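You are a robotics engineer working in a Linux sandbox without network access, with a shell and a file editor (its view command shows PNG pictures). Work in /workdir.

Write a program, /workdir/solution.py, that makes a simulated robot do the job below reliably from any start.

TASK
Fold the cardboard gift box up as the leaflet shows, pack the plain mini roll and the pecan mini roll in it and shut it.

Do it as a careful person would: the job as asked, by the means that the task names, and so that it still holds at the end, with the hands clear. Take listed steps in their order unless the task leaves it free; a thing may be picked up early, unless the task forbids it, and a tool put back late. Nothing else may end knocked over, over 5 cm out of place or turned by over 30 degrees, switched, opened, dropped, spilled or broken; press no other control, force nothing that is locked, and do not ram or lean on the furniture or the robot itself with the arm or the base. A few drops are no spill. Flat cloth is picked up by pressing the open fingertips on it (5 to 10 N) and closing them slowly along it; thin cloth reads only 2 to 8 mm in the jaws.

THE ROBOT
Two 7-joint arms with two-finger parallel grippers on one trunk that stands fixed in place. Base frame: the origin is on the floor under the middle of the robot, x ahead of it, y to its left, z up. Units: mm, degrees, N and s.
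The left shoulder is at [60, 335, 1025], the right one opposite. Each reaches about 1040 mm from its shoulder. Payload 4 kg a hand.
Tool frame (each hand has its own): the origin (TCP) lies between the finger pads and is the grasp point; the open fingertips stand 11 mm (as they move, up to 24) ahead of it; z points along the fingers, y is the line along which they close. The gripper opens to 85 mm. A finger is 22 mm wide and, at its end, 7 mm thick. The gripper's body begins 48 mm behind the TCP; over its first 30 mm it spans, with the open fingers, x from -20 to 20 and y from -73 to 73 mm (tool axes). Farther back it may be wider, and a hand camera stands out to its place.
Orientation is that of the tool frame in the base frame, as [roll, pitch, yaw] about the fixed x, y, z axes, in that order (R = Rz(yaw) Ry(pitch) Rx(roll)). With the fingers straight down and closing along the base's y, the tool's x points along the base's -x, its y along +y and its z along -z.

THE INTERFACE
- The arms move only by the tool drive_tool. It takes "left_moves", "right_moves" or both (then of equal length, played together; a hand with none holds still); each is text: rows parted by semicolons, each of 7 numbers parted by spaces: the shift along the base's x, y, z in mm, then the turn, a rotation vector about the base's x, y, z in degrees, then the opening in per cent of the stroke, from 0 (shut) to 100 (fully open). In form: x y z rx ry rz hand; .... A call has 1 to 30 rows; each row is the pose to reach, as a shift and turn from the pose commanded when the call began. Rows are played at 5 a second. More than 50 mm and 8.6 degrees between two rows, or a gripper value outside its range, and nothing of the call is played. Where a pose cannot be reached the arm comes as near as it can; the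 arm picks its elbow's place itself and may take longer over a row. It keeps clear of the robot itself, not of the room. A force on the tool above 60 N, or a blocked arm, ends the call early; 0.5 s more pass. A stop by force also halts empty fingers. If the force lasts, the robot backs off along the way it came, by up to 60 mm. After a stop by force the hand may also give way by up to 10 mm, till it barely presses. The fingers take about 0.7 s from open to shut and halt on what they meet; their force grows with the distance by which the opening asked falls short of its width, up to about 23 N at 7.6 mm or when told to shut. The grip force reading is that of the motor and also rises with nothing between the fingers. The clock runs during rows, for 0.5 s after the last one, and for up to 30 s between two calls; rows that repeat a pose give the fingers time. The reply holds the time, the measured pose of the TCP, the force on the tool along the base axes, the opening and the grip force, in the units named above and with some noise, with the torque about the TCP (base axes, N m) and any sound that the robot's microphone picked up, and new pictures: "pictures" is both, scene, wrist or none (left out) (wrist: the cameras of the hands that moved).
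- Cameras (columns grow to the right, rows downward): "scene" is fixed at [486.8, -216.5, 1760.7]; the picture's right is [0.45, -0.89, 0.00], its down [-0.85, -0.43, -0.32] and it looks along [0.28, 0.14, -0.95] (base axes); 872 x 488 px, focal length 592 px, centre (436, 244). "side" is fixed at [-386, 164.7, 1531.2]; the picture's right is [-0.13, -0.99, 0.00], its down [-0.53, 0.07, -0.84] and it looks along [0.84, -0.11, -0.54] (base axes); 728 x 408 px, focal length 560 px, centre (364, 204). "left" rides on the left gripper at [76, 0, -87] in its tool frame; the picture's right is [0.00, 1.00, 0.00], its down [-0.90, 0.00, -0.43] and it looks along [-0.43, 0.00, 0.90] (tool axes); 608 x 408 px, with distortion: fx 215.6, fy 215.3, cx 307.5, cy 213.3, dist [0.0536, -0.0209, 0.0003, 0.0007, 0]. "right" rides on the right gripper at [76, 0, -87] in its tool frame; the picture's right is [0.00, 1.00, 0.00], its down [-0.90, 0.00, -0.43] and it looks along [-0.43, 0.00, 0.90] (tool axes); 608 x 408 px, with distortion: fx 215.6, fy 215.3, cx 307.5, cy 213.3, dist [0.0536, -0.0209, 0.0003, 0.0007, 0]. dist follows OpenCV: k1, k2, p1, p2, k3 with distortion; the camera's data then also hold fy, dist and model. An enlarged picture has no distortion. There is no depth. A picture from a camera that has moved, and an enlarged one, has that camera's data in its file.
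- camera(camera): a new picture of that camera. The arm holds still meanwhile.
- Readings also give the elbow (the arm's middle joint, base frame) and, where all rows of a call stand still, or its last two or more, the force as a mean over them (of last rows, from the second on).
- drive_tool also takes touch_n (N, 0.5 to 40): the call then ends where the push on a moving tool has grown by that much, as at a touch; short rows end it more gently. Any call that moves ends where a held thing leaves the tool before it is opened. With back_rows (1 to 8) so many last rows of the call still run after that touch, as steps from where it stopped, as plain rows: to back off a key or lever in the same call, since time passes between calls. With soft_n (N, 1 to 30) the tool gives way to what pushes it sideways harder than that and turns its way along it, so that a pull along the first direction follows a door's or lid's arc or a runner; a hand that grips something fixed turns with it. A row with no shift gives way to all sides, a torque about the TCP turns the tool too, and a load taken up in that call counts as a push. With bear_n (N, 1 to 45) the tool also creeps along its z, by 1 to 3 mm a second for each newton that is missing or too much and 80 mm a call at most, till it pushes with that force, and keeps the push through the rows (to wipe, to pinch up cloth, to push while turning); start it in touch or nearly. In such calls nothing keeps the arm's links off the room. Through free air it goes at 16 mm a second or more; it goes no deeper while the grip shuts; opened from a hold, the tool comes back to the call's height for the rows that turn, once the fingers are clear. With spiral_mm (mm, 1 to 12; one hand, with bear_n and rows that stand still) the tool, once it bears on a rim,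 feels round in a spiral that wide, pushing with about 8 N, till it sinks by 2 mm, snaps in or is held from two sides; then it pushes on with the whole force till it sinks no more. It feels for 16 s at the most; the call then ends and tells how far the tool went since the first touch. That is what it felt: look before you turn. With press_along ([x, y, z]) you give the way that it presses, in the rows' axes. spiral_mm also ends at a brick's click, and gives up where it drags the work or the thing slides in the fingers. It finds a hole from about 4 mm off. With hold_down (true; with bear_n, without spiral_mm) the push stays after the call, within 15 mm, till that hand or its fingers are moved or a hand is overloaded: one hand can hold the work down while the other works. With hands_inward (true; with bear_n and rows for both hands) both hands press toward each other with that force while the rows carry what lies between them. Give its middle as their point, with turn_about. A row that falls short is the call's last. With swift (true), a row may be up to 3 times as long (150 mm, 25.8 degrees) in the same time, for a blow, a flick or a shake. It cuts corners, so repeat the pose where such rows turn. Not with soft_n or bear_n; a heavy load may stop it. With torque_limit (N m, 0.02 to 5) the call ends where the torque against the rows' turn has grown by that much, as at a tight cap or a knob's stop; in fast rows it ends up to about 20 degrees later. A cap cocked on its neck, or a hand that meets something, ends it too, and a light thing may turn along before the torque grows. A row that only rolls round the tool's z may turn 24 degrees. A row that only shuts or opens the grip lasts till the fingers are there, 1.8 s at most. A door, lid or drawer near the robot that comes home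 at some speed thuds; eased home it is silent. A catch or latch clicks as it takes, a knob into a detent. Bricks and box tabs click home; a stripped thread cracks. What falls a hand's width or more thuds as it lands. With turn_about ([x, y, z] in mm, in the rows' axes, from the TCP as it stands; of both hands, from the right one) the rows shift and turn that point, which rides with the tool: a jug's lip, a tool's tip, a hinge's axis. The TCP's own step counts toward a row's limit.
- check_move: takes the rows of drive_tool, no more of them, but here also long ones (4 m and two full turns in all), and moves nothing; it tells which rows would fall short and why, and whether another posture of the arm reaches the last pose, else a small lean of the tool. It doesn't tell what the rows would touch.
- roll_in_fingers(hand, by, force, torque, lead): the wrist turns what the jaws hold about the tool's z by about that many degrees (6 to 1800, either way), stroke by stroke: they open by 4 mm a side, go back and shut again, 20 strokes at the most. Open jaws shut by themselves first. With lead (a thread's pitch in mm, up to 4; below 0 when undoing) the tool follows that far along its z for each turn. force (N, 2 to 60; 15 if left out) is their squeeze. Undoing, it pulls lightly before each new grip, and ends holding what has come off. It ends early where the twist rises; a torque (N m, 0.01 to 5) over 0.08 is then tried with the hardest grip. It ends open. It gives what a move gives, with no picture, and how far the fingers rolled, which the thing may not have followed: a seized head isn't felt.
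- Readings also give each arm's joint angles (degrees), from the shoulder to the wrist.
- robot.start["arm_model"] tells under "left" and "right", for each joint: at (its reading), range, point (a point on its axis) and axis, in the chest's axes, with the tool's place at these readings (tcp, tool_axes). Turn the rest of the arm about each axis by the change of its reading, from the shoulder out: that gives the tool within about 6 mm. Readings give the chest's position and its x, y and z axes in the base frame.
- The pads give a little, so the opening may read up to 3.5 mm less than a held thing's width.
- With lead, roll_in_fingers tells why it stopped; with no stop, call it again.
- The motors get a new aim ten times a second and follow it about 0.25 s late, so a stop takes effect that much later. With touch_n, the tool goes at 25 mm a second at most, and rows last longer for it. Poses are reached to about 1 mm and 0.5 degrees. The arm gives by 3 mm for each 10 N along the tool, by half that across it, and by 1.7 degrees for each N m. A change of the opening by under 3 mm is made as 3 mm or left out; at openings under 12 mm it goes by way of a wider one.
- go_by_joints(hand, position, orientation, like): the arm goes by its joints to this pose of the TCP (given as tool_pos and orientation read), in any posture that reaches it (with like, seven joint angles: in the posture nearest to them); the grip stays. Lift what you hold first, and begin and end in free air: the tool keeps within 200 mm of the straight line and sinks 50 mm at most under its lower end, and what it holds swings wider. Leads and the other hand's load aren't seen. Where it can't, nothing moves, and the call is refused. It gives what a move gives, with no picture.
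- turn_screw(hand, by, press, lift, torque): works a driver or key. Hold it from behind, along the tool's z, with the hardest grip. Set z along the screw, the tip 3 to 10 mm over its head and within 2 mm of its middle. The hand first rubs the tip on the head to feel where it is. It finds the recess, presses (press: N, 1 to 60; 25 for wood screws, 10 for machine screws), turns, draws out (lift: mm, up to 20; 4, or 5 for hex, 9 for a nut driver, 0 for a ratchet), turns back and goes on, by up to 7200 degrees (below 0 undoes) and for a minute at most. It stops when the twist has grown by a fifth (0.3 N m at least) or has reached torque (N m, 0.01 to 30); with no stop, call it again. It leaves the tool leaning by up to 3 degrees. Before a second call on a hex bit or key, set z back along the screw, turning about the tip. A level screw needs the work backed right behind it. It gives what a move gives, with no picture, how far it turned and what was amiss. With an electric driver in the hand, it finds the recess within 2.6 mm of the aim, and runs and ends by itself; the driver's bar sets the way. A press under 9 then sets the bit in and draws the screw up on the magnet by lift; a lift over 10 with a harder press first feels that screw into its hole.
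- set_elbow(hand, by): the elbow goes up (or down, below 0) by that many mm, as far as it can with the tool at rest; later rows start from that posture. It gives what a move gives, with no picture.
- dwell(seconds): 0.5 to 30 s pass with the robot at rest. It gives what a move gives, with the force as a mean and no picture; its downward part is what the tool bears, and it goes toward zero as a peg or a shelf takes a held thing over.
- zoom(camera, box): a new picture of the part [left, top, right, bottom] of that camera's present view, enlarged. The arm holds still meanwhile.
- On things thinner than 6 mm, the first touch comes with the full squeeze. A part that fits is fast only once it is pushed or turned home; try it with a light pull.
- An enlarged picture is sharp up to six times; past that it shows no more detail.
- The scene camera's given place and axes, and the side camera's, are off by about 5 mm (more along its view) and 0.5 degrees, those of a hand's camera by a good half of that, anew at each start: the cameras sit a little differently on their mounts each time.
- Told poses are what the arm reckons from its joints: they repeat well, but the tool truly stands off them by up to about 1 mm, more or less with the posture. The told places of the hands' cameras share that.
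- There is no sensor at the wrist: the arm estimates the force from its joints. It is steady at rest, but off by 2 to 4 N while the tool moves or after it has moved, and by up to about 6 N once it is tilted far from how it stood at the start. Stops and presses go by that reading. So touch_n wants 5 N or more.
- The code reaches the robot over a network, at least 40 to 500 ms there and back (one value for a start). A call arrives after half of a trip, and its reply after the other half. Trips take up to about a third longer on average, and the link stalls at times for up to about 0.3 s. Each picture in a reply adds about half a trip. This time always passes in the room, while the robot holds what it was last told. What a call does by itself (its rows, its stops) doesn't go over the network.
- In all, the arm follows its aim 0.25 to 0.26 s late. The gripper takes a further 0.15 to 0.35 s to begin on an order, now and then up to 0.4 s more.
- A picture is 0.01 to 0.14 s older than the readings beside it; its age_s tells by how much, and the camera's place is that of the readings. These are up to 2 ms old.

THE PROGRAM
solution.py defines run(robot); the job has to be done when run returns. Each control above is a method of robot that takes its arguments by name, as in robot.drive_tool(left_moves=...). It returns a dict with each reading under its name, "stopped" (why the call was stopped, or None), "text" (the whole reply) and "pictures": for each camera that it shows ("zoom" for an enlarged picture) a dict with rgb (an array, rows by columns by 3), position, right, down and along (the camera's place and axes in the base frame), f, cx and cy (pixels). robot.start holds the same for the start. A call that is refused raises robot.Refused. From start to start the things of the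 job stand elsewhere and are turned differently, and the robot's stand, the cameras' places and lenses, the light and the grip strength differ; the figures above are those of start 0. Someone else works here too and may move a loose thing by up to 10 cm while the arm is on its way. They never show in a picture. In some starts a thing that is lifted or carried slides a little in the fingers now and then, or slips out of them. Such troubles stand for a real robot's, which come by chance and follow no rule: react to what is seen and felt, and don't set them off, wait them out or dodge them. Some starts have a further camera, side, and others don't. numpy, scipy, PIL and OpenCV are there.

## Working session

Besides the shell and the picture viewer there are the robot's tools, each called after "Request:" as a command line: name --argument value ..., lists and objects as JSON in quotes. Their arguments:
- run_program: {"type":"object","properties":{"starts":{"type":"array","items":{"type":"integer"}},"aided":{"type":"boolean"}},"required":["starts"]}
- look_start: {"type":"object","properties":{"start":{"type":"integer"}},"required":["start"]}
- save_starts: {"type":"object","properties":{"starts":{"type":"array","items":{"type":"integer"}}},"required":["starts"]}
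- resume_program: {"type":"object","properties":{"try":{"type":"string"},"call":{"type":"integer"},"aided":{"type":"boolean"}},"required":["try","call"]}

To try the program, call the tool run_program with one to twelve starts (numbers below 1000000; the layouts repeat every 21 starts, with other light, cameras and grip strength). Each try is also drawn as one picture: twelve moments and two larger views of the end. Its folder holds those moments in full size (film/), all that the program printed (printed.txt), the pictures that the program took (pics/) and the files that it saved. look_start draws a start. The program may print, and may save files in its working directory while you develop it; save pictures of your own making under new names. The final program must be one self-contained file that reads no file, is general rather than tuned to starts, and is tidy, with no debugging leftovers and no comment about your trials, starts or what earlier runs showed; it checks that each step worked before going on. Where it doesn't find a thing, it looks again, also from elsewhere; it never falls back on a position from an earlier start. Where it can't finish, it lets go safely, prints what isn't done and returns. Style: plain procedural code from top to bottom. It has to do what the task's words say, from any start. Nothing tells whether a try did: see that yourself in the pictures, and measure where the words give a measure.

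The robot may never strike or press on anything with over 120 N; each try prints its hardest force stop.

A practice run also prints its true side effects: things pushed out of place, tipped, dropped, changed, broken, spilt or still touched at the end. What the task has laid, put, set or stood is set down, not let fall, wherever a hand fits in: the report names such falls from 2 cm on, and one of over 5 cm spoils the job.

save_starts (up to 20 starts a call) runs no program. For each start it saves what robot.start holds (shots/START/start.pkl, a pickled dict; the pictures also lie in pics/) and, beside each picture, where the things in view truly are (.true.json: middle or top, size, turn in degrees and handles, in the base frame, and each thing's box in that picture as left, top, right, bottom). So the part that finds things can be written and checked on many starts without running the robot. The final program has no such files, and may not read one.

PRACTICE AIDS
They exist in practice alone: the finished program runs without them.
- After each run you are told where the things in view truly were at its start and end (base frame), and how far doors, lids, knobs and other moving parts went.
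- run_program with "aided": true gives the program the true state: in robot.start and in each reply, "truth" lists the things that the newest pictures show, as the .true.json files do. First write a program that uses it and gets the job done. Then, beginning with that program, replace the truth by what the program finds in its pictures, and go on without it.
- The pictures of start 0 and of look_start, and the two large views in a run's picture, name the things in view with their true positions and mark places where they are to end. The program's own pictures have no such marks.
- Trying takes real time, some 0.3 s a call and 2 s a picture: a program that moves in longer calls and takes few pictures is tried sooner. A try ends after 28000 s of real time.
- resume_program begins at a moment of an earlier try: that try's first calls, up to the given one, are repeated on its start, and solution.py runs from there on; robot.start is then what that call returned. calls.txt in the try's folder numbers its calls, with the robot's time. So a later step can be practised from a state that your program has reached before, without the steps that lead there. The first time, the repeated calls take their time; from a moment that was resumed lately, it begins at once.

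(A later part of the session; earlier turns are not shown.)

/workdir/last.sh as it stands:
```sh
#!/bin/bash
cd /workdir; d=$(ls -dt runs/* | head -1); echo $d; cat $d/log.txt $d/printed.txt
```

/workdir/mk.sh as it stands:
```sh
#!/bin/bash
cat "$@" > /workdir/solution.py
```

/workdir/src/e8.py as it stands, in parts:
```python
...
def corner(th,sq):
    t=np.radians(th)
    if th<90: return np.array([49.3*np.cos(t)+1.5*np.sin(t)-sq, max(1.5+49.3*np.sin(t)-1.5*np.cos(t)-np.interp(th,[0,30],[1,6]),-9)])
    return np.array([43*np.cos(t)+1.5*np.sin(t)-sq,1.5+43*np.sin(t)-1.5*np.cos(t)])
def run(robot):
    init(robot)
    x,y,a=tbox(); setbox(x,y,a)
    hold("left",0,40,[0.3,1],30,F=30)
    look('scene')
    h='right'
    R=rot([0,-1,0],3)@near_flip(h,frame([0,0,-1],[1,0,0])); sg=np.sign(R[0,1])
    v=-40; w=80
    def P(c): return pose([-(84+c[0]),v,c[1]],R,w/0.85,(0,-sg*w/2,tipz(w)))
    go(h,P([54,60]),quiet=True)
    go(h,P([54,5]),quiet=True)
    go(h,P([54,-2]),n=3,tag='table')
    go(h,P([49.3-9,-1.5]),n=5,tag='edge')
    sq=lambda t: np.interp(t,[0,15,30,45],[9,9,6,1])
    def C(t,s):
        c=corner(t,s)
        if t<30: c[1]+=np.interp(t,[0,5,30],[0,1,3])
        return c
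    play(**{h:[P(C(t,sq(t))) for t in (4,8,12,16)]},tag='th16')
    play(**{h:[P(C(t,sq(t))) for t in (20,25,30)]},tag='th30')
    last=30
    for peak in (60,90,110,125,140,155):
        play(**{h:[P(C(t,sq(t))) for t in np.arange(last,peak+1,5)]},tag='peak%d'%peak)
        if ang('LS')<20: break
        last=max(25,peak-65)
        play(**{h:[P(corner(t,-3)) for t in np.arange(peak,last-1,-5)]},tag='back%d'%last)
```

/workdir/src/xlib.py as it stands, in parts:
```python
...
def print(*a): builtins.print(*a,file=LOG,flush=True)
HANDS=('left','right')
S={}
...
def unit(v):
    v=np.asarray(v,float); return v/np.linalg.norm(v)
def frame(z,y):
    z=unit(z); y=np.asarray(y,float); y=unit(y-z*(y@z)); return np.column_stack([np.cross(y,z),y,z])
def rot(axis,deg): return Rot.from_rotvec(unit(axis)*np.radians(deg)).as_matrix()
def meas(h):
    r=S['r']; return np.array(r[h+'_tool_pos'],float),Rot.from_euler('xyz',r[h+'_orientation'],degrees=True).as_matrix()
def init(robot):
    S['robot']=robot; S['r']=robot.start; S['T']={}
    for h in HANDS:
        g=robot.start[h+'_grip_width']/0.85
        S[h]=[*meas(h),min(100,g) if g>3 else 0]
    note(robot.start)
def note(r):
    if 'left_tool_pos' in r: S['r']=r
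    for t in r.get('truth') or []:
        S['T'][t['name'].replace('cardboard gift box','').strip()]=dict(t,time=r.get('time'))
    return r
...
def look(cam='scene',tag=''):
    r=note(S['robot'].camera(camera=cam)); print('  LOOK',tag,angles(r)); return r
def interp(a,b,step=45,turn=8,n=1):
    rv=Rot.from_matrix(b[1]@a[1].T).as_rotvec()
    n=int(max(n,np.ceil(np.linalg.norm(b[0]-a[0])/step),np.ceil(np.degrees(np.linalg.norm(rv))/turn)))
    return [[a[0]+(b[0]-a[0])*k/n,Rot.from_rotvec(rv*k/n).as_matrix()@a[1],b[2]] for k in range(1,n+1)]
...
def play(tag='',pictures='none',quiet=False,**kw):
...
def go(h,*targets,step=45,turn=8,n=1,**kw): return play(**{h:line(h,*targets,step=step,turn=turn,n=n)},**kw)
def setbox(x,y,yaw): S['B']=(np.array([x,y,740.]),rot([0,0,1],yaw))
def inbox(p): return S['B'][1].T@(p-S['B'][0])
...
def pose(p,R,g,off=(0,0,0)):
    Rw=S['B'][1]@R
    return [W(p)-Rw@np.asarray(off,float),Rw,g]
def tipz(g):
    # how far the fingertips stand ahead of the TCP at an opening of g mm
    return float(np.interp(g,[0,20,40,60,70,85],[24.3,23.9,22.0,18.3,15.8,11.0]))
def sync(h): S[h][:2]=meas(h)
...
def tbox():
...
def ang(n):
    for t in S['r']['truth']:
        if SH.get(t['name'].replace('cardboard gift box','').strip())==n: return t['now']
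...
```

Request:
run_program --starts '[0]' --aided true

```text
start 0: the program ran to its end; ended at 18 s after 11 calls; force stops 0; side effects: gift box is still touched; picture: runs/016_start0/film.png
truly, at the start (base frame, mm): cardboard gift box middle [561.0, 26.0, 741.0], turned 12.0 degrees; plain mini roll middle [990.0, -88.0, 767.0], turned -110.0 degrees; cardboard gift box inside top [560.0, 28.0, 743.0], turned 12.0 degrees; pecan mini roll middle [934.0, -237.0, 767.0], turned -110.0 degrees; cardboard gift box lid middle [527.0, 190.0, 741.0], turned to -0.0 degrees (shut 90.0, open 0.0); cardboard gift box back wall middle [543.0, 111.0, 741.0], turned to -0.0 degrees (shut 90.0, open 0.0); cardboard gift box left lid wing middle [431.0, 173.0, 741.0], turned to 0.0 degrees (shut 90.0, open 0.0); cardboard gift box left back ear middle [437.0, 88.0, 741.0], turned to 0.0 degrees (shut 90.0, open 0.0); cardboard gift box lid flap middle [512.0, 265.0, 741.0], turned to 0.0 degrees (shut 90.0, open 0.0); cardboard gift box right lid wing middle [622.0, 213.0, 741.0], turned to 0.0 degrees (shut 90.0, open 0.0); cardboard gift box right back ear middle [650.0, 132.0, 741.0], turned to 0.0 degrees (shut 90.0, open 0.0); cardboard gift box left side middle [454.0, 4.0, 741.0], turned to 0.0 degrees (shut 90.0, open 0.0); cardboard gift box right side middle [667.0, 48.0, 741.0], turned to 0.0 degrees (shut 90.0, open 0.0); cardboard gift box front wall middle [578.0, -58.0, 741.0], turned to -0.0 degrees (shut 90.0, open 0.0); leaflet middle [790.0, 267.0, 873.0], turned -37.0 degrees; cardboard gift box left front ear middle [472.0, -81.0, 741.0], turned to -0.0 degrees (shut 90.0, open 0.0)
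truly, at the end (base frame, mm): cardboard gift box middle [564.0, 26.0, 741.0], turned 12.0 degrees; plain mini roll middle [990.0, -88.0, 767.0], turned -110.0 degrees; cardboard gift box inside top [564.0, 28.0, 743.0], turned 12.0 degrees; pecan mini roll middle [934.0, -237.0, 767.0], turned -110.0 degrees; cardboard gift box back wall middle [546.0, 110.0, 742.0], turned to 0.2 degrees (shut 90.0, open 0.0); cardboard gift box left side middle [458.0, 3.0, 741.0], turned to 0.1 degrees (shut 90.0, open 0.0); cardboard gift box left front ear middle [477.0, -82.0, 742.0], turned to -0.0 degrees (shut 90.0, open 0.0); cardboard gift box front wall middle [583.0, -58.0, 742.0], turned to 0.1 degrees (shut 90.0, open 0.0); cardboard gift box wall top middle [589.0, -86.0, 742.0], turned to 0.0 degrees (shut 90.0, open 0.0); cardboard gift box right back ear middle [652.0, 133.0, 742.0], turned to 0.1 degrees (shut 90.0, open 0.0); cardboard gift box right side middle [671.0, 49.0, 742.0], turned to 0.1 degrees (shut 90.0, open 0.0); cardboard gift box left back ear middle [440.0, 87.0, 742.0], turned to 0.1 degrees (shut 90.0, open 0.0); cardboard gift box lid middle [529.0, 189.0, 742.0], turned to -0.2 degrees (shut 90.0, open 0.0); cardboard gift box inner wall middle [594.0, -112.0, 742.0], turned to 0.0 degrees (shut 90.0, open 0.0); cardboard gift box right lid wing middle [624.0, 213.0, 742.0], turned to -0.0 degrees (shut 90.0, open 0.0); cardboard gift box left lid wing middle [433.0, 172.0, 742.0], turned to -0.0 degrees (shut 90.0, open 0.0)
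truly, parts that move: cardboard gift box lid turns from 90 (shut) to 0 (open) degrees: -0 at the start, -0.2 to -0 on the way, -0.2 at the end; cardboard gift box back wall turns from 90 (shut) to 0 (open) degrees: -0 at the start, -0 to 0.2 on the way, 0.2 at the end; cardboard gift box left lid wing turns from 90 (shut) to 0 (open) degrees: 0 at the start, 0 to 0 on the way, -0 at the end; cardboard gift box left back ear turns from 90 (shut) to 0 (open) degrees: 0 at the start, 0 to 0.1 on the way, 0.1 at the end; cardboard gift box lid flap turns from 90 (shut) to 0 (open) degrees: 0 at the start, 0 to 0 on the way, 0 at the end; cardboard gift box right lid wing turns from 90 (shut) to 0 (open) degrees: 0 at the start, 0 to 0 on the way, -0 at the end; cardboard gift box right back ear turns from 90 (shut) to 0 (open) degrees: 0 at the start, 0 to 0.1 on the way, 0.1 at the end; cardboard gift box left side turns from 90 (shut) to 0 (open) degrees: 0 at the start, 0 to 11.3 on the way, 0.1 at the end
```

```bash
cd /workdir && ./last.sh
```

```text
runs/016_start0
hold R [-180.  -30.  -95.]
above t=3.2 | l tcp[  1.   42.9 116.7] err[0.2 0.4 0.2] F[-1.6 -1.7  0.9] w0.0 gf16.0   box(561 26 741 y12 t0)
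hold t=6.3 | l tcp[ 0.6 42.4 28.9] err[-0.1 -0.2 12.4] F[-4.8  5.8 24.1] w0.0 gf13.2   box(561 26 741 y12 t0)
  LOOK  box(561 26 741 y12 t0)
table t=11.3 | r tcp[-98.9 -39.8  14.9] err[-0.3  0.1  2.2] F[-0.3 -0.3  6.4] w80.9 gf0.8   box(561 26 741 y12 t0)
edge t=12.9 | r tcp[-89.8 -40.3  13.9] err[-4.7 -1.3  0.7] F[-7.2 -1.4  4.9] w82.5 gf4.7   box(563 26 741 y12 t0)
th16 t=14.3 | r tcp[-87.6 -41.3  24.2] err[-3.5 -2.  -2.3] F[-5.  -1.3 -1.6] w81.3 gf2.0   box(564 26 741 y12 t0) LS=11
th30 t=15.5 | r tcp[-82.7 -39.8  33.5] err[-0.6  0.  -0. ] F[ 0.5 -0.2 -0.9] w80.6 gf0.1   box(564 26 741 y12 t0)
peak60 t=17.5 | r tcp[-70.1 -40.4  52.3] err[-0.3 -0.5  0.2] F[0.  0.  0.3] w80.6 gf0.2   box(564 26 741 y12 t0)
```

```bash
cd /workdir && python3 - <<'EOF'
s=open('src/e8.py').read()
i=s.index("    go(h,P([49.3-9")
j=s.index("    last=30")
s=s[:i]+'''    inw=[float(t) for t in S['B'][1][:,0]]
    go(h,P([50,-1.5]),n=2,tag='near')
    play(**{h:[S[h]]*6},bear_n=14,press_along=inw,tag='bear')
    sq=lambda t: np.interp(t,[0,15,30,45],[9,9,6,1])
    def C(t,s):
        c=corner(t,s)
        if t<30: c[1]+=np.interp(t,[0,5,30],[0,1,3])
        return c
    for k in range(3):
        p=S[h][0]
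        play(**{h:[[p+[0,0,2.5*i],S[h][1],S[h][2]] for i in (1,2,3)]},bear_n=14,press_along=inw,tag='up')
    go(h,P(C(35,3)),n=3,tag='35')
'''+s[j:].replace('last=30','last=35')
open('src/e8.py','w').write(s)
EOF
./mk.sh src/xlib.py src/e8.py
```

```text
(no output)
```

Request:
run_program --starts '[0]' --aided true

```text
start 0: the program ran to its end; ended at 21 s after 14 calls; force stops 0; side effects: gift box is still touched; picture: runs/017_start0/film.png
truly, at the start (base frame, mm): cardboard gift box middle [561.0, 26.0, 741.0], turned 12.0 degrees; plain mini roll middle [990.0, -88.0, 767.0], turned -110.0 degrees; cardboard gift box inside top [560.0, 28.0, 743.0], turned 12.0 degrees; pecan mini roll middle [934.0, -237.0, 767.0], turned -110.0 degrees; cardboard gift box lid middle [527.0, 190.0, 741.0], turned to -0.0 degrees (shut 90.0, open 0.0); cardboard gift box back wall middle [543.0, 111.0, 741.0], turned to -0.0 degrees (shut 90.0, open 0.0); cardboard gift box left lid wing middle [431.0, 173.0, 741.0], turned to 0.0 degrees (shut 90.0, open 0.0); cardboard gift box left back ear middle [437.0, 88.0, 741.0], turned to 0.0 degrees (shut 90.0, open 0.0); cardboard gift box lid flap middle [512.0, 265.0, 741.0], turned to 0.0 degrees (shut 90.0, open 0.0); cardboard gift box right lid wing middle [622.0, 213.0, 741.0], turned to 0.0 degrees (shut 90.0, open 0.0); cardboard gift box right back ear middle [650.0, 132.0, 741.0], turned to 0.0 degrees (shut 90.0, open 0.0); cardboard gift box left side middle [454.0, 4.0, 741.0], turned to 0.0 degrees (shut 90.0, open 0.0); cardboard gift box right side middle [667.0, 48.0, 741.0], turned to 0.0 degrees (shut 90.0, open 0.0); cardboard gift box front wall middle [578.0, -58.0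, 741.0], turned to -0.0 degrees (shut 90.0, open 0.0); leaflet middle [790.0, 267.0, 873.0], turned -37.0 degrees; cardboard gift box left front ear middle [472.0, -81.0, 741.0], turned to -0.0 degrees (shut 90.0, open 0.0)
truly, at the end (base frame, mm): cardboard gift box middle [570.0, 28.0, 741.0], turned 14.0 degrees; plain mini roll middle [990.0, -88.0, 767.0], turned -110.0 degrees; cardboard gift box inside top [570.0, 30.0, 743.0], turned 14.0 degrees; pecan mini roll middle [934.0, -237.0, 767.0], turned -110.0 degrees; cardboard gift box back wall middle [550.0, 112.0, 742.0], turned to 0.2 degrees (shut 90.0, open 0.0); cardboard gift box left side middle [465.0, 2.0, 744.0], turned to 5.6 degrees (shut 90.0, open 0.0); cardboard gift box left front ear middle [486.0, -83.0, 744.0], turned to 0.1 degrees (shut 90.0, open 0.0); cardboard gift box front wall middle [591.0, -56.0, 742.0], turned to 0.0 degrees (shut 90.0, open 0.0); cardboard gift box right back ear middle [655.0, 137.0, 742.0], turned to 0.1 degrees (shut 90.0, open 0.0); cardboard gift box left back ear middle [445.0, 86.0, 744.0], turned to 0.1 degrees (shut 90.0, open 0.0); cardboard gift box right side middle [676.0, 54.0, 742.0], turned to 0.1 degrees (shut 90.0, open 0.0); cardboard gift box wall top middle [598.0, -83.0, 742.0], turned to 0.0 degrees (shut 90.0, open 0.0); cardboard gift box lid middle [531.0, 191.0, 742.0], turned to -0.2 degrees (shut 90.0, open 0.0); cardboard gift box inner wall middle [604.0, -109.0, 742.0], turned to 0.0 degrees (shut 90.0, open 0.0); cardboard gift box right lid wing middle [625.0, 217.0, 742.0], turned to -0.0 degrees (shut 90.0, open 0.0); cardboard gift box left lid wing middle [435.0, 170.0, 742.0], turned to -0.0 degrees (shut 90.0, open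 0.0)
truly, parts that move: cardboard gift box lid turns from 90 (shut) to 0 (open) degrees: -0 at the start, -0.2 to -0 on the way, -0.2 at the end; cardboard gift box back wall turns from 90 (shut) to 0 (open) degrees: -0 at the start, -0 to 0.2 on the way, 0.2 at the end; cardboard gift box left lid wing turns from 90 (shut) to 0 (open) degrees: 0 at the start, 0 to 0 on the way, -0 at the end; cardboard gift box left back ear turns from 90 (shut) to 0 (open) degrees: 0 at the start, 0 to 0.1 on the way, 0.1 at the end; cardboard gift box lid flap turns from 90 (shut) to 0 (open) degrees: 0 at the start, 0 to 0 on the way, 0 at the end; cardboard gift box right lid wing turns from 90 (shut) to 0 (open) degrees: 0 at the start, 0 to 0 on the way, -0 at the end; cardboard gift box right back ear turns from 90 (shut) to 0 (open) degrees: 0 at the start, 0 to 0.1 on the way, 0.1 at the end; cardboard gift box left side turns from 90 (shut) to 0 (open) degrees: 0 at the start, 0 to 23.9 on the way, 5.6 at the end
```

```bash
cd /workdir && ./last.sh
```

```text
runs/017_start0
hold R [-180.  -30.  -95.]
above t=3.2 | l tcp[  1.   42.9 116.7] err[0.2 0.4 0.2] F[-1.6 -1.7  0.9] w0.0 gf16.0   box(561 26 741 y12 t0)
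hold t=6.3 | l tcp[ 0.6 42.4 28.9] err[-0.1 -0.2 12.4] F[-4.8  5.8 24.1] w0.0 gf13.2   box(561 26 741 y12 t0)
  LOOK  box(561 26 741 y12 t0)
table t=11.3 | r tcp[-98.9 -39.8  14.9] err[-0.3  0.1  2.2] F[-0.3 -0.3  6.4] w80.9 gf0.8   box(561 26 741 y12 t0)
near t=12.3 | r tcp[-95.9 -39.6  14.8] err[-1.3  0.2  1.6] F[-2.3 -0.7  4.3] w80.9 gf1.5   box(561 26 741 y12 t0)
bear t=14.1 | r tcp[-86.5 -41.   13.5] err[8.2 0.7 0.3] F[-9.8 -0.8  6.9] w83.2 gf6.4   box(565 26 741 y12 t0)
up t=15.3 | r tcp[-82.8 -42.4  17.4] err[ 3.9 -0.6 -3.6] F[-8.7 -2.5 -0.1] w82.5 gf4.6   box(568 27 741 y13 t0) LS=4
up t=16.5 | r tcp[-79.2 -43.1  24.4] err[ 3.7  0.  -0.5] F[-10.4  -3.3  -1.7] w82.5 gf5.1   box(570 28 741 y14 t0) LS=13
up t=17.7 | r tcp[-75.7 -42.9  32.9] err[3.4 0.9 1. ] F[-11.   -4.6   0.1] w82.8 gf5.9   box(570 28 741 y14 t0) LS=24
35 t=18.9 | r tcp[-75.6 -37.2  40.3] err[6.6 4.2 3.1] F[ 1.  -1.2  1. ] w80.6 gf0.0   box(571 28 741 y14 t0) LS=6
peak60 t=20.7 | r tcp[-62.6 -37.4  55.4] err[6.4 4.  3.3] F[ 0.3 -0.9  0.3] w80.6 gf0.1   box(570 28 741 y14 t0) LS=6
```

```bash
cd /workdir && python3 - <<'EOF'
s=open('src/e8.py').read()
i=s.index("    h='right'")
s=s[:i]+'''    h='right'
    def hs():
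        r=S['r']; print('   holder',inbox(meas('left')[0]),S['B'][1].T@r['left_contact_force'])
    for sgn,name in ((-1,'LS'),(1,'RS')):
        v=-30
        if sgn<0:
            R=frame([0,0,-1],[0,1,0]); w=0; off=(11*np.sign(R[0,0]),0,24.3)
        else:
            R=rot([0,1,0],3)@frame([0,0,-1],[-1,0,0]); w=80; off=(0,np.sign(R[0,1])*w/2,tipz(w))
        def P(c): return pose([sgn*(84+c[0]),v,c[1]],R,w/0.85,off)
        x,y,a=tbox(); setbox(x,y,a)
        go(h,P([54,70]),quiet=True)
        go(h,P([54,5]),quiet=True)
        go(h,P([54,-1.5]),n=2,tag='table'); hs()
        sq=lambda t: np.interp(t,[0,15,30,45,60],[14,15,12,6,2])
        def C(t,s):
            c=corner(t,s)
            if t<30: c[1]+=np.interp(t,[0,5,30],[0,1,3])
            return c
        play(**{h:[P([49,-1.5]),P([42,-1.5]),P([35.3,-1])]+[P(C(t,sq(t))) for t in (5,11,18,26,35,45,60)]},tag='th60'); hs()
        last=60
        if ang(name)>20:
            x,y,a=tbox(); setbox(x,y,a)
            for peak in (90,110,125,140,155):
                play(**{h:[P(C(t,1)) for t in np.arange(last,peak+1,10)]+[P(C(peak,1))]},tag='peak%d'%peak)
                last=max(35,peak-65)
                play(**{h:[P(corner(t,-3)) for t in np.arange(peak,last-1,-10)]},tag='back%d'%last)
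        go(h,[S[h][0]+[0,0,70],None,None],quiet=True)
'''
open('src/e8.py','w').write(s)
EOF
./mk.sh src/xlib.py src/e8.py
```

```text
(no output)
```

Request:
run_program --starts '[0]' --aided true

```text
start 0: the program ran to its end; ended at 24 s after 14 calls; force stops 0; side effects: gift box is still touched; picture: runs/018_start0/film.png
truly, at the start (base frame, mm): cardboard gift box middle [561.0, 26.0, 741.0], turned 12.0 degrees; plain mini roll middle [990.0, -88.0, 767.0], turned -110.0 degrees; cardboard gift box inside top [560.0, 28.0, 743.0], turned 12.0 degrees; pecan mini roll middle [934.0, -237.0, 767.0], turned -110.0 degrees; cardboard gift box lid middle [527.0, 190.0, 741.0], turned to -0.0 degrees (shut 90.0, open 0.0); cardboard gift box back wall middle [543.0, 111.0, 741.0], turned to -0.0 degrees (shut 90.0, open 0.0); cardboard gift box left lid wing middle [431.0, 173.0, 741.0], turned to 0.0 degrees (shut 90.0, open 0.0); cardboard gift box left back ear middle [437.0, 88.0, 741.0], turned to 0.0 degrees (shut 90.0, open 0.0); cardboard gift box lid flap middle [512.0, 265.0, 741.0], turned to 0.0 degrees (shut 90.0, open 0.0); cardboard gift box right lid wing middle [622.0, 213.0, 741.0], turned to 0.0 degrees (shut 90.0, open 0.0); cardboard gift box right back ear middle [650.0, 132.0, 741.0], turned to 0.0 degrees (shut 90.0, open 0.0); cardboard gift box left side middle [454.0, 4.0, 741.0], turned to 0.0 degrees (shut 90.0, open 0.0); cardboard gift box right side middle [667.0, 48.0, 741.0], turned to 0.0 degrees (shut 90.0, open 0.0); cardboard gift box front wall middle [578.0, -58.0, 741.0], turned to -0.0 degrees (shut 90.0, open 0.0); leaflet middle [790.0, 267.0, 873.0], turned -37.0 degrees; cardboard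 gift box left front ear middle [472.0, -81.0, 741.0], turned to -0.0 degrees (shut 90.0, open 0.0)
truly, at the end (base frame, mm): cardboard gift box middle [567.0, 27.0, 741.0], turned 13.0 degrees; plain mini roll middle [990.0, -88.0, 767.0], turned -110.0 degrees; cardboard gift box inside top [566.0, 29.0, 743.0], turned 13.0 degrees; pecan mini roll middle [934.0, -237.0, 767.0], turned -110.0 degrees; cardboard gift box back wall middle [547.0, 111.0, 742.0], turned to 0.2 degrees (shut 90.0, open 0.0); cardboard gift box right back ear middle [653.0, 135.0, 742.0], turned to 0.1 degrees (shut 90.0, open 0.0); cardboard gift box right side middle [672.0, 52.0, 742.0], turned to 0.1 degrees (shut 90.0, open 0.0); cardboard gift box left back ear middle [442.0, 86.0, 742.0], turned to 0.1 degrees (shut 90.0, open 0.0); cardboard gift box left side middle [461.0, 3.0, 742.0], turned to 1.6 degrees (shut 90.0, open 0.0); cardboard gift box lid middle [529.0, 190.0, 742.0], turned to -0.2 degrees (shut 90.0, open 0.0); cardboard gift box front wall middle [586.0, -57.0, 742.0], turned to 0.2 degrees (shut 90.0, open 0.0); cardboard gift box wall top middle [593.0, -84.0, 742.0], turned to -0.0 degrees (shut 90.0, open 0.0); cardboard gift box right lid wing middle [623.0, 215.0, 742.0], turned to -0.0 degrees (shut 90.0, open 0.0); cardboard gift box left lid wing middle [433.0, 171.0, 742.0], turned to -0.0 degrees (shut 90.0, open 0.0); cardboard gift box right front ear middle [692.0, -33.0, 742.0], turned to -0.0 degrees (shut 90.0, open 0.0); cardboard gift box left front ear middle [481.0, -83.0, 742.0], turned to 0.3 degrees (shut 90.0, open 0.0)
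truly, parts that move: cardboard gift box lid turns from 90 (shut) to 0 (open) degrees: -0 at the start, -0.2 to -0 on the way, -0.2 at the end; cardboard gift box back wall turns from 90 (shut) to 0 (open) degrees: -0 at the start, -0 to 0.2 on the way, 0.2 at the end; cardboard gift box left lid wing turns from 90 (shut) to 0 (open) degrees: 0 at the start, 0 to 0 on the way, -0 at the end; cardboard gift box left back ear turns from 90 (shut) to 0 (open) degrees: 0 at the start, 0 to 0.1 on the way, 0.1 at the end; cardboard gift box lid flap turns from 90 (shut) to 0 (open) degrees: 0 at the start, 0 to 0 on the way, 0 at the end; cardboard gift box right lid wing turns from 90 (shut) to 0 (open) degrees: 0 at the start, 0 to 0 on the way, -0 at the end; cardboard gift box right back ear turns from 90 (shut) to 0 (open) degrees: 0 at the start, 0 to 0.1 on the way, 0.1 at the end; cardboard gift box left side turns from 90 (shut) to 0 (open) degrees: 0 at the start, 0 to 1.6 on the way, 1.6 at the end
```

```bash
cd /workdir && ./last.sh
```

```text
runs/018_start0
hold R [-180.  -30.  -95.]
above t=3.2 | l tcp[  1.   42.9 116.7] err[0.2 0.4 0.2] F[-1.6 -1.7  0.9] w0.0 gf16.0   box(561 26 741 y12 t0)
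hold t=6.3 | l tcp[ 0.6 42.4 28.9] err[-0.1 -0.2 12.4] F[-4.8  5.8 24.1] w0.0 gf13.2   box(561 26 741 y12 t0)
  LOOK  box(561 26 741 y12 t0)
table t=11.2 | r tcp[-148.5  -30.5   23.9] err[ 0.6 -0.4  1.1] F[-1.1  0.5  5.7] w0.0 gf18.4   box(561 26 741 y12 t0)
   holder [ 0.9 42.1 28.9] [-4.3  5.3 23.5]
th60 t=14.6 | r tcp[-118.6  -30.6   61.6] err[ 0.5 -0.5 -0.1] F[-0.  -0.5  0.9] w0.0 gf18.2   box(569 28 741 y13 t0) LS=2
   holder [ 7.3 42.1 29.1] [ 2.8  1.8 20.3]
 t=18.1 | r tcp[  0.  -28.9 104.2] err[-96.3 -21.3  19.5] F[ 1.  -0.3  1.9] w80.6 gf0.1  ['right hand out of reach, approached as far as the arm can: row 7 (row 7: joint 7 at its end (1 is at the shoulder); short by 4.0 mm and 1.0 degrees)'] box(569 28 741 y13 t0) LS=2
table t=20.1 | r tcp[  0.6 -29.4  33.1] err[-95.7 -21.6  19.9] F[ 0.5 -0.9  2.9] w80.6 gf0.1   box(569 28 741 y13 t0) LS=2
   holder [-0.2 42.1 29.1] [ 2.9  1.9 20.5]
th60 t=22.6 | r tcp[-26.7 -32.4  70.2] err[-92.4 -23.9  18.1] F[ 7.2 -4.9 -3.4] w80.6 gf0.2   box(567 27 741 y13 t0) LS=2
   holder [-2.7 42.3 28.8] [-3.2  6.9 23.6]
```

```bash
cd /workdir && python3 - <<'EOF'
import pickle,numpy as np
np.set_printoptions(precision=1,suppress=True,linewidth=200)
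s=pickle.load(open('shots/0/start.pkl','rb'))
print(s.keys())
print(s['arm_model'])
print(s['text'][:1500])
for k in range(21):
    s=pickle.load(open(f'shots/{k}/start.pkl','rb'))
    print(k,s['left_joint angles'],s['right_joint angles'],s['left_tool_pos'],s['right_tool_pos'],list(s['pictures']),s['chest position'])
EOF
```

```text
dict_keys(['stopped', 'text', 'time', 'left_tool_pos', 'left_orientation', 'left_contact_force', 'left_moment', 'left_grip_width', 'left_grip_force', 'left_joint angles', 'left_elbow', 'right_tool_pos', 'right_orientation', 'right_contact_force', 'right_moment', 'right_grip_width', 'right_grip_force', 'right_joint angles', 'right_elbow', 'chest position', 'chest axes', 'pictures', 'arm_model'])
{'left': {'at': [0.21, 32.09, -36.16, 77.49, 18.79, 76.39, 143.49], 'range': [[-175.0, 175.0], [-126.0, 126.0], [-175.0, 175.0], [2.0, 145.0], [-175.0, 175.0], [-117.0, 117.0], [-175.0, 175.0]], 'point': [[60.0, 330.0, -128.4], [60.0, 335.4, 0.0], [171.8, 341.3, 178.2], [280.3, 335.8, 358.5], [439.9, 210.0, 311.5], [522.5, 148.5, 286.6], [522.4, 148.3, 119.1]], 'axis': [[0.0, 0.0, -1.0], [0.0037, 1.0, 0.0], [0.5312, -0.002, 0.8472], [0.5029, 0.8055, -0.3134], [0.7807, -0.5789, -0.2352], [0.5956, 0.8033, -0.0003], [0.0, -0.0003, -1.0]], 'slides': [False, False, False, False, False, False, False], 'tcp': [522.4, 148.3, -22.9], 'tool_axes': [[-1.0, 0.0007, 0.0], [0.0007, 1.0, -0.0003], [0.0, -0.0003, -1.0]]}, 'right': {'at': [-21.94, 30.35, -60.02, 79.87, 26.12, 84.38, 142.97], 'range': [[-175.0, 175.0], [-126.0, 126.0], [-175.0, 175.0], [2.0, 145.0], [-175.0, 175.0], [-117.0, 117.0], [-175.0, 175.0]], 'point': [[60.0, -330.0, -128.4], [58.0, -335.0, 0.0], [154.2, -380.6, 181.5], [249.6, -415.6, 365.9], [412.0, -286.0, 348.5], [496.1, -222.3, 338.2], [496.2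, -222.1, 170.8]], 'axis': [[0.0, 0.0, 1.0], [0.3736, 0.9276, 0.0], [-0.4687, 0.1888, -0.8629], [-0.5067, 0.7427, 0.4377], [-0.7947, -0.5993, 0.0968], [-0.6021, 0.7984, -0.0005], [-0.0012, -0.0003, 1.0]], 'slides': [False, False, False, False, False, False, False], 'tcp': [496.3, -222.1, 28.7], 'tool_axes': [[-1.0, 0.0001, -0.0012], [0.0001, 1.0, 0.0003], [0.0012, 0.0003, -1.0]]}}
time: 0.0
left_tool_pos: [522.4, 148.5, 1001.8]
left_orientation: [180.0, 0.0, 180.0]
left_contact_force: [0.0, 0.0, 0.0]
left_moment: [0.0, 0.0, 0.0]
left_grip_width: 85.1
left_grip_force: 0.1
left_joint angles: [0.2, 32.1, -36.2, 77.5, 18.8, 76.4, 143.5]
left_elbow: [280.1, 335.9, 1383.1]
right_tool_pos: [496.3, -221.9, 1053.5]
right_orientation: [-180.0, 0.1, 180.0]
right_contact_force: [0.0, 0.0, 0.0]
right_moment: [0.0, 0.0, 0.0]
right_grip_width: 85.1
right_grip_force: 0.0
right_joint angles: [-21.9, 30.4, -60.0, 79.9, 26.1, 84.4, 143.0]
right_elbow: [249.8, -415.1, 1390.9]
chest position: [0.1, 0.0, 1024.8]
chest axes: [[1.0, 0.0004, 0.0], [-0.0004, 1.0, 0.0], [0.0, 0.0, 1.0]]
0 [0.2, 32.1, -36.2, 77.5, 18.8, 76.4, 143.5] [-21.9, 30.4, -60.0, 79.9, 26.1, 84.4, 143.0] [522.4, 148.5, 1001.8] [496.3, -221.9, 1053.5] ['scene', 'right', 'left', 'side'] [0.1, 0.0, 1024.8]
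1 [32.9, 18.0, -14.6, 82.8, 4.5, 79.7, 132.4] [39.8, 28.9, 66.5, 90.8, -26.9, 78.2, -150.3] [374.8, 31.9, 1060.4] [495.7, -350.5, 1013.7] ['scene', 'right', 'left', 'side'] [0.1, -0.0, 1024.9]
2 [38.0, 33.8, 72.3, 90.1, -32.5, 80.2, -142.9] [11.0, 20.5, -27.3, 78.2, 9.3, 83.5, 142.2] [504.1, 372.7, 1004.9] [446.1, -111.4, 1075.6] ['scene', 'right', 'left', 'side'] [-0.1, -0.0, 1024.8]
3 [-18.9, 29.0, -50.3, 87.6, 22.9, 74.1, 145.9] [-25.9, 34.9, -57.1, 88.4, 30.1, 73.3, 144.7] [494.5, 226.9, 1002.3] [511.9, -261.7, 975.7] ['scene', 'right', 'left', 'side'] [0.0, 0.0, 1024.7]
4 [3.7, 36.5, -38.6, 74.3, 22.4, 76.8, 138.3] [-40.5, 39.5, -83.3, 92.8, 39.5, 83.5, 133.9] [531.4, 112.4, 986.5] [466.1, -279.8, 1013.2] ['scene', 'right', 'left', 'side'] [0.0, -0.0, 1024.8]
5 [-23.4, 35.4, -68.3, 80.5, 32.7, 85.6, 136.7] [-1.3, 19.1, -39.1, 82.3, 12.0, 82.7, 142.2] [499.7, 213.6, 1041.3] [436.9, -143.5, 1075.9] ['scene', 'right', 'left', 'side'] [-0.1, -0.0, 1024.7]
6 [-2.1, 15.2, -33.7, 85.5, 8.4, 81.9, 148.1] [-29.7, 32.2, -70.4, 81.4, 30.2, 87.1, 140.9] [426.8, 170.4, 1078.6] [485.9, -243.8, 1062.2] ['scene', 'right', 'left', 'side'] [0.0, -0.2, 1024.9]
7 [1.5, 31.9, -35.0, 75.9, 18.1, 77.8, 143.9] [-39.0, 29.7, -75.4, 83.5, 28.7, 88.4, 144.9] [523.1, 144.4, 1010.0] [465.8, -280.0, 1078.4] ['scene', 'right', 'left', 'side'] [-0.2, 0.1, 1024.9]
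8 [-2.2, 13.0, -30.3, 88.2, 6.6, 80.5, 151.5] [-6.8, 33.2, -43.1, 83.4, 23.2, 72.5, 141.4] [420.9, 185.9, 1075.1] [515.9, -171.9, 977.4] ['scene', 'right', 'left', 'side'] [0.1, 0.1, 1024.9]
9 [45.5, 24.0, -3.6, 82.5, 1.5, 73.5, 130.9] [-13.2, 2.6, 19.8, 107.5, -1.0, 70.0, -146.7] [375.4, -20.7, 1010.9] [330.4, -497.5, 1028.1] ['scene', 'right', 'left', 'side'] [0.0, -0.0, 1024.9]
10 [7.8, 22.5, 25.6, 86.2, -9.9, 73.6, -161.1] [-0.5, 34.6, -40.2, 77.5, 22.3, 75.7, 139.9] [509.5, 405.7, 1012.9] [526.0, -137.4, 989.1] ['scene', 'right', 'left', 'side'] [-0.0, 0.1, 1024.7]
11 [48.0, 37.5, 4.1, 46.3, -2.5, 96.2, 135.0] [-26.0, 17.1, 16.4, 97.2, -5.2, 66.5, -136.2] [452.7, -82.4, 1082.8] [383.0, -584.4, 990.8] ['scene', 'right', 'left', 'side'] [0.1, -0.1, 1024.9]
12 [-0.9, 31.9, -36.0, 79.8, 18.8, 74.4, 143.9] [-15.2, 19.0, -52.9, 86.7, 15.3, 81.8, 141.7] [520.1, 157.1, 992.0] [426.2, -173.8, 1071.8] ['scene', 'right', 'left', 'side'] [-0.1, -0.0, 1024.8]
13 [0.1, 12.7, -27.0, 89.4, 5.8, 79.2, 152.3] [-23.3, 34.3, -63.8, 84.6, 30.9, 80.2, 138.2] [420.3, 186.5, 1068.7] [497.8, -219.0, 1016.5] ['scene', 'right', 'left', 'side'] [-0.1, -0.1, 1024.7]
14 [51.3, 38.1, 10.3, 50.4, -6.4, 91.9, 136.6] [-58.7, 25.0, 20.4, 83.3, -8.8, 73.3, -100.2] [450.6, -91.1, 1055.1] [208.1, -781.2, 1004.3] ['scene', 'right', 'left', 'side'] [-0.1, 0.0, 1024.9]
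15 [-21.5, 24.1, -49.8, 81.9, 18.5, 82.2, 151.8] [-8.5, 31.1, -45.4, 79.0, 22.0, 78.9, 143.1] [485.6, 245.6, 1061.3] [513.6, -178.4, 1019.6] ['scene', 'right', 'left', 'side'] [0.1, 0.0, 1024.9]
16 [139.2, -46.6, 80.6, 87.5, 46.5, 98.4, 126.1] [5.6, 21.3, -33.5, 83.0, 11.7, 79.3, 140.5] [475.1, 265.2, 1060.4] [443.5, -119.9, 1051.2] ['scene', 'right', 'left', 'side'] [0.0, 0.0, 1024.9]
17 [-13.9, 33.7, -53.8, 81.7, 27.2, 78.1, 139.2] [-6.9, 33.8, -44.6, 82.5, 24.1, 73.6, 140.5] [510.8, 186.5, 1007.0] [516.5, -167.6, 980.9] ['scene', 'right', 'left', 'side'] [0.0, -0.1, 1024.7]
18 [24.8, 43.3, 65.5, 75.7, -38.8, 84.4, -142.3] [-3.8, 18.4, -39.3, 87.6, 11.8, 78.2, 143.5] [580.8, 402.5, 983.5] [432.1, -156.5, 1052.3] ['scene', 'right', 'left', 'side'] [0.1, -0.1, 1024.9]
19 [37.1, 34.7, 61.1, 83.7, -30.5, 79.4, -154.7] [10.8, 24.0, -30.6, 82.1, 12.2, 77.2, 138.1] [541.7, 315.6, 997.1] [450.5, -94.9, 1033.3] ['scene', 'right', 'left', 'side'] [0.0, 0.1, 1024.6]
20 [-32.5, 34.7, -69.1, 92.4, 33.1, 76.2, 138.7] [-3.2, 32.6, -40.9, 78.3, 21.2, 76.7, 142.1] [478.6, 257.3, 993.2] [520.6, -155.2, 1002.6] ['scene', 'right', 'left', 'side'] [0.2, 0.1, 1024.7]
```

```bash
cd /workdir && python3 - <<'EOF'
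import pickle,numpy as np
from scipy.spatial.transform import Rotation as Rot
np.set_printoptions(precision=2,suppress=True,linewidth=200)
for k in (0,16):
  s=pickle.load(open(f'shots/{k}/start.pkl','rb'))
  for h in ('left','right'):
    m=s['arm_model'][h]
    R=np.eye(3);t=np.zeros(3)
    P=[];A=[]
    for q,p,a in zip(m['at'],m['point'],m['axis']):
        p=np.array(p);a=np.array(a)/np.linalg.norm(a)
        P.append(R@p+t);A.append(R@a)
        Q=Rot.from_rotvec(a*np.radians(-q)).as_matrix()
        t=R@(p-Q@p)+t;R=R@Q
    print(k,h);print(np.hstack([P,A]));print(R@m['tcp']+t);print((R@np.array(m['tool_axes']).T))
EOF
```

```text
0 left
[[  60.    330.   -128.4     0.      0.     -1.  ]
 [  59.98  335.4     0.      0.      1.      0.  ]
 [  60.01  341.71  210.36   -0.     -0.      1.  ]
 [  59.91  335.33  420.76    0.      1.      0.  ]
 [  59.85  328.98  629.25   -0.     -0.      1.  ]
 [  59.82  328.78  735.19   -0.      1.      0.  ]
 [  59.79  328.6   902.69   -0.      0.      1.  ]]
[  59.78  328.55 1044.69]
[[-1. -0. -0.]
 [ 0. -1.  0.]
 [-0.  0.  1.]]
0 right
[[  60.   -330.   -128.4     0.      0.      1.  ]
 [  60.01 -335.39    0.     -0.      1.      0.  ]
 [  60.01 -341.74  210.32   -0.      0.     -1.  ]
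 [  60.01 -335.37  420.77   -0.      1.      0.  ]
 [  60.04 -329.02  629.18   -0.     -0.     -1.  ]
 [  60.09 -328.79  735.18   -0.      1.     -0.  ]
 [  60.1  -328.6   902.58   -0.     -0.     -1.  ]]
[  60.05 -328.56 1044.68]
[[-1.  0.  0.]
 [-0. -1.  0.]
 [ 0.  0.  1.]]
16 left
[[  60.    330.   -128.4     0.      0.     -1.  ]
 [  60.03  335.39   -0.     -0.      1.      0.  ]
 [  59.98  341.79  210.39    0.      0.      1.  ]
 [  59.95  335.41  420.76   -0.      1.     -0.  ]
 [  59.99  329.    629.22    0.      0.      1.  ]
 [  59.95  328.85  735.14   -0.      1.     -0.  ]
 [  59.94  328.7   902.64    0.      0.      1.  ]]
[  59.92  328.65 1044.64]
[[-1.  0.  0.]
 [-0. -1.  0.]
 [ 0.  0.  1.]]
16 right
[[  60.   -330.   -128.4     0.      0.      1.  ]
 [  59.98 -335.32    0.      0.      1.      0.  ]
 [  60.   -341.72  210.38    0.     -0.     -1.  ]
 [  60.   -335.39  420.78    0.      1.      0.  ]
 [  59.98 -328.99  629.17    0.      0.     -1.  ]
 [  60.   -328.83  735.15    0.      1.      0.  ]
 [  60.05 -328.69  902.55   -0.      0.     -1.  ]]
[  60.1  -328.7  1044.65]
[[-1. -0.  0.]
 [ 0. -1. -0.]
 [ 0. -0.  1.]]
```

```bash
cd /workdir && cat > src/xkin.py <<'EOF'
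SIGN={'left':np.array([-1,1,1,1,1,1,1.]),'right':np.array([1,1,-1,1,-1,1,-1.])}
SHO={'left':np.array([60,335.,1025]),'right':np.array([60,-335.,1025])}
LIM=np.array([[-175,175],[-126,126],[-175,175],[2,145],[-175,175],[-117,117],[-175,175.]])
L1,L2,L3=420.8,314.4,309.5
def zyz(M):
    b=np.arccos(np.clip(M[...,2,2],-1,1))
    return np.arctan2(M[...,1,2],M[...,0,2]),b,np.arctan2(M[...,2,1],-M[...,2,0])
def postures(h,P,R,psi):
    """P (N,3), R (N,3,3), psi (K,) -> q (N,K,4,7), elbow (N,K,3), dist (N,)"""
    d=P-L3*R[:,:,2]-SHO[h]; n=np.linalg.norm(d,axis=1); e=d/n[:,None]
    m=np.minimum(n,L1+L2-.5)
    a=(L1**2-L2**2+m**2)/(2*m); r=np.sqrt(np.maximum(L1**2-a**2,1))
    side=np.cross([0,0,1.],e); side/=np.linalg.norm(side,axis=1)[:,None]; up=np.cross(e,side)
    c,s=np.cos(np.radians(psi))[None,:,None],np.sin(np.radians(psi))[None,:,None]
    o=c*up[:,None]+s*side[:,None]
    E=(a[:,None]*e)[:,None]+r[:,None,None]*o
    z1=E/L1; z2=((m[:,None]*e)[:,None]-E)/L2
    y=np.cross(z1,z2); y/=np.linalg.norm(y,axis=-1)[...,None]
    A=np.stack([np.cross(y,z1),y,z1],-1); B=np.stack([np.cross(y,z2),y,z2],-1)
    q4=np.arccos(np.clip((z1*z2).sum(-1),-1,1))
    q1,q2,q3=zyz(A); q5,q6,q7=zyz(np.swapaxes(B,-1,-2)@(R@np.diag([-1.,-1,1]))[:,None])
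    out=[]
    for f in (0,np.pi):
        for g in (0,np.pi):
            out.append(np.stack([q1+f,q2*np.cos(f),q3+f,q4,q5+g,q6*np.cos(g),q7+g],-1))
    q=(np.degrees(np.stack(out,2))*SIGN[h]+180)%360-180
    return q,E+SHO[h],n
def choose(h,path,psi0=0):
    P=np.array([p[0] for p in path]); R=np.array([p[1] for p in path]); psi=np.arange(-80,81,10.)
    q,E,n=postures(h,P,R,psi)
    q=np.degrees(np.unwrap(np.radians(q),axis=0))
    margin=np.minimum(q-LIM[:,0],LIM[:,1]-q).min(axis=(0,3))
    now=np.array(S['r'][h+'_joint angles'])
    cost=np.abs(psi-psi0)[:,None]*.5+10*np.maximum(0,20-margin)+.1*np.abs(q[0]-now).max(-1)+[0,0,20,20]
    k,b=np.unravel_index(cost.argmin(),cost.shape)
    return q[0,k,b],cost[k,b]+5*max(0,n.max()-722),margin[k,b],n.max(),psi[k]
def jump(h,path,tag='jump',psi0=0):
    q,cost,margin,n,psi=choose(h,path,psi0)
    p,R,g=path[0]
    if abs(g-S[h][2])>1: play(**{h:[[S[h][0],S[h][1],g]]},quiet=True)
    t=S['r']['time']
    r=note(S['robot'].go_by_joints(hand=h,position=[float(x) for x in p],orientation=[float(x) for x in Rot.from_matrix(R).as_euler('xyz',degrees=True)],like=[float(x) for x in q]))
    S[h]=[p,R,g]
    print(tag,h,'%.1fs'%(r['time']-t),'margin %d reach %d psi %d'%(margin,n,psi),'q',np.array(r[h+'_joint angles']).round(),'dq %.0f'%np.abs(q-r[h+'_joint angles']).max(),'err',meas(h)[0]-p,r['stopped'] or '')
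def best(h,make,options):
    sc=[choose(h,make(o))[1] for o in options]
    return options[int(np.argmin(sc))]
def up(h,z=110,g=None):
    go(h,[np.array([*S[h][0][:2],740.+z]),None,g],quiet=True)
EOF
cat > /tmp/t.py <<'EOF'
import pickle
s=pickle.load(open('/workdir/shots/0/start.pkl','rb'))
S['r']=s
for h in HANDS:
    p,R=meas(h)
    q,E,n=postures(h,p[None],R[None],np.arange(-80,81,1.))
    k=np.linalg.norm(E[0]-s[h+'_elbow'],axis=1).argmin()
    builtins.print(k-80,E[0,k],s[h+'_elbow'],q[0,k],s[h+'_joint angles'])
EOF
cd /tmp && cat /workdir/src/xlib.py /workdir/src/xkin.py /tmp/t.py > /tmp/tt.py && python3 /tmp/tt.py
```

```text
22 [ 281.1  336.8 1383.1] [280.1, 335.9, 1383.1] [[  -0.5   31.7  -38.2   78.1   19.5   76.8  142. ]
 [  -0.5   31.7  -38.2   78.1 -160.5  -76.8  -38. ]
 [ 179.5  -31.7  141.8   78.1   19.5   76.8  142. ]
 [ 179.5  -31.7  141.8   78.1 -160.5  -76.8  -38. ]] [0.2, 32.1, -36.2, 77.5, 18.8, 76.4, 143.5]
-33 [ 250.3 -416.3 1391.4] [249.8, -415.1, 1390.9] [[ -23.1   29.5  -62.4   81.1   26.    84.7  141.6]
 [ -23.1   29.5  -62.4   81.1 -154.   -84.7  -38.4]
 [ 156.9  -29.5  117.6   81.1   26.    84.7  141.6]
 [ 156.9  -29.5  117.6   81.1 -154.   -84.7  -38.4]] [-21.9, 30.4, -60.0, 79.9, 26.1, 84.4, 143.0]
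```

```bash
cd /workdir && cat > src/e9.py <<'EOF'
def hold(h,u,v,leandir,lean,F=20,z=3):
    d=unit([*leandir,0]); zax=-(d*np.sin(np.radians(lean))+np.array([0,0,np.cos(np.radians(lean))]))
    R=frame(zax,np.cross([0,0,1],d))
    if R[2,0]<0: R=R@np.diag([-1.,-1,1])
    off=(-11*(lean>5),0,24.3)
    path=[pose([u,v,110],R,0,off),pose([u,v,z+6],R,0,off),pose([u,v,z-F/2.],R,0,off)]
    jump(h,path)
    go(h,path[1],quiet=True)
    go(h,path[2],step=5,tag='hold')
def corner(th,sq):
    t=np.radians(th)
    if th<90: return np.array([49.3*np.cos(t)+1.5*np.sin(t)-sq, 1.5+49.3*np.sin(t)-1.5*np.cos(t)-np.interp(th,[0,30,60],[0,4,8])])
    return np.array([43*np.cos(t)+1.5*np.sin(t)-sq,1.5+43*np.sin(t)-1.5*np.cos(t)])
FLIP=np.diag([-1.,-1,1])
def side(h,sgn,name,peaks,v=-30):
    x,y,a=tbox(); setbox(x,y,a)
    w=70
    def make(f):
        R=rot([0,sgn,0],3.5)@frame([0,0,-1],[1,0,0])@f
        off=(0,sgn*np.sign(R[0,1])*w/2,tipz(w))
        return lambda c: pose([sgn*(84+c[0]),v,c[1]],R,w/0.85,off)
    f=best(h,lambda f:[make(f)(c) for c in ([54,100],[54,0],[-30,40])],[np.eye(3),FLIP]); P=make(f)
    jump(h,[P(c) for c in ([54,100],[54,0],[-30,40])])
    go(h,P([54,6]),quiet=True)
    go(h,P([54,-1.5]),P([49,-1.5]),n=2,tag='near')
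    inw=[float(t) for t in -sgn*S['B'][1][:,0]]
    p=S[h][0]
    play(**{h:[[p+[0,0,z],S[h][1],S[h][2]] for z in (0,0,0,0,0,2,4,7,10,13,16,19,22,25,28,31)]},bear_n=15,press_along=inw,tag='bear')
    print('   holder',inbox(meas('left')[0]),S['B'][1].T@S['r']['left_contact_force'])
    if ang(name)<20: return
    x,y,a=tbox(); setbox(x,y,a)
    go(h,P(corner(70,0)),n=4,tag='70')
    sync(h)
    last=70
    for peak in peaks:
        play(**{h:[P(corner(t,1)) for t in np.arange(last,peak+1,10)]+[P(corner(peak,1))]},tag='peak%d'%peak)
        last=max(35,peak-65)
        play(**{h:[P(corner(t,-3)) for t in np.arange(peak,last-1,-10)]},tag='back%d'%last)
    up(h,130)
def run(robot):
    init(robot)
    x,y,a=tbox(); setbox(x,y,a)
    hold('left',0,45,[0,1],35,F=30)
    look('scene')
    side('right',-1,'LS',(90,110,125,140,155))
    side('right',1,'RS',(125,))
EOF
./mk.sh src/xlib.py src/xkin.py src/e9.py
```

```text
(no output)
```

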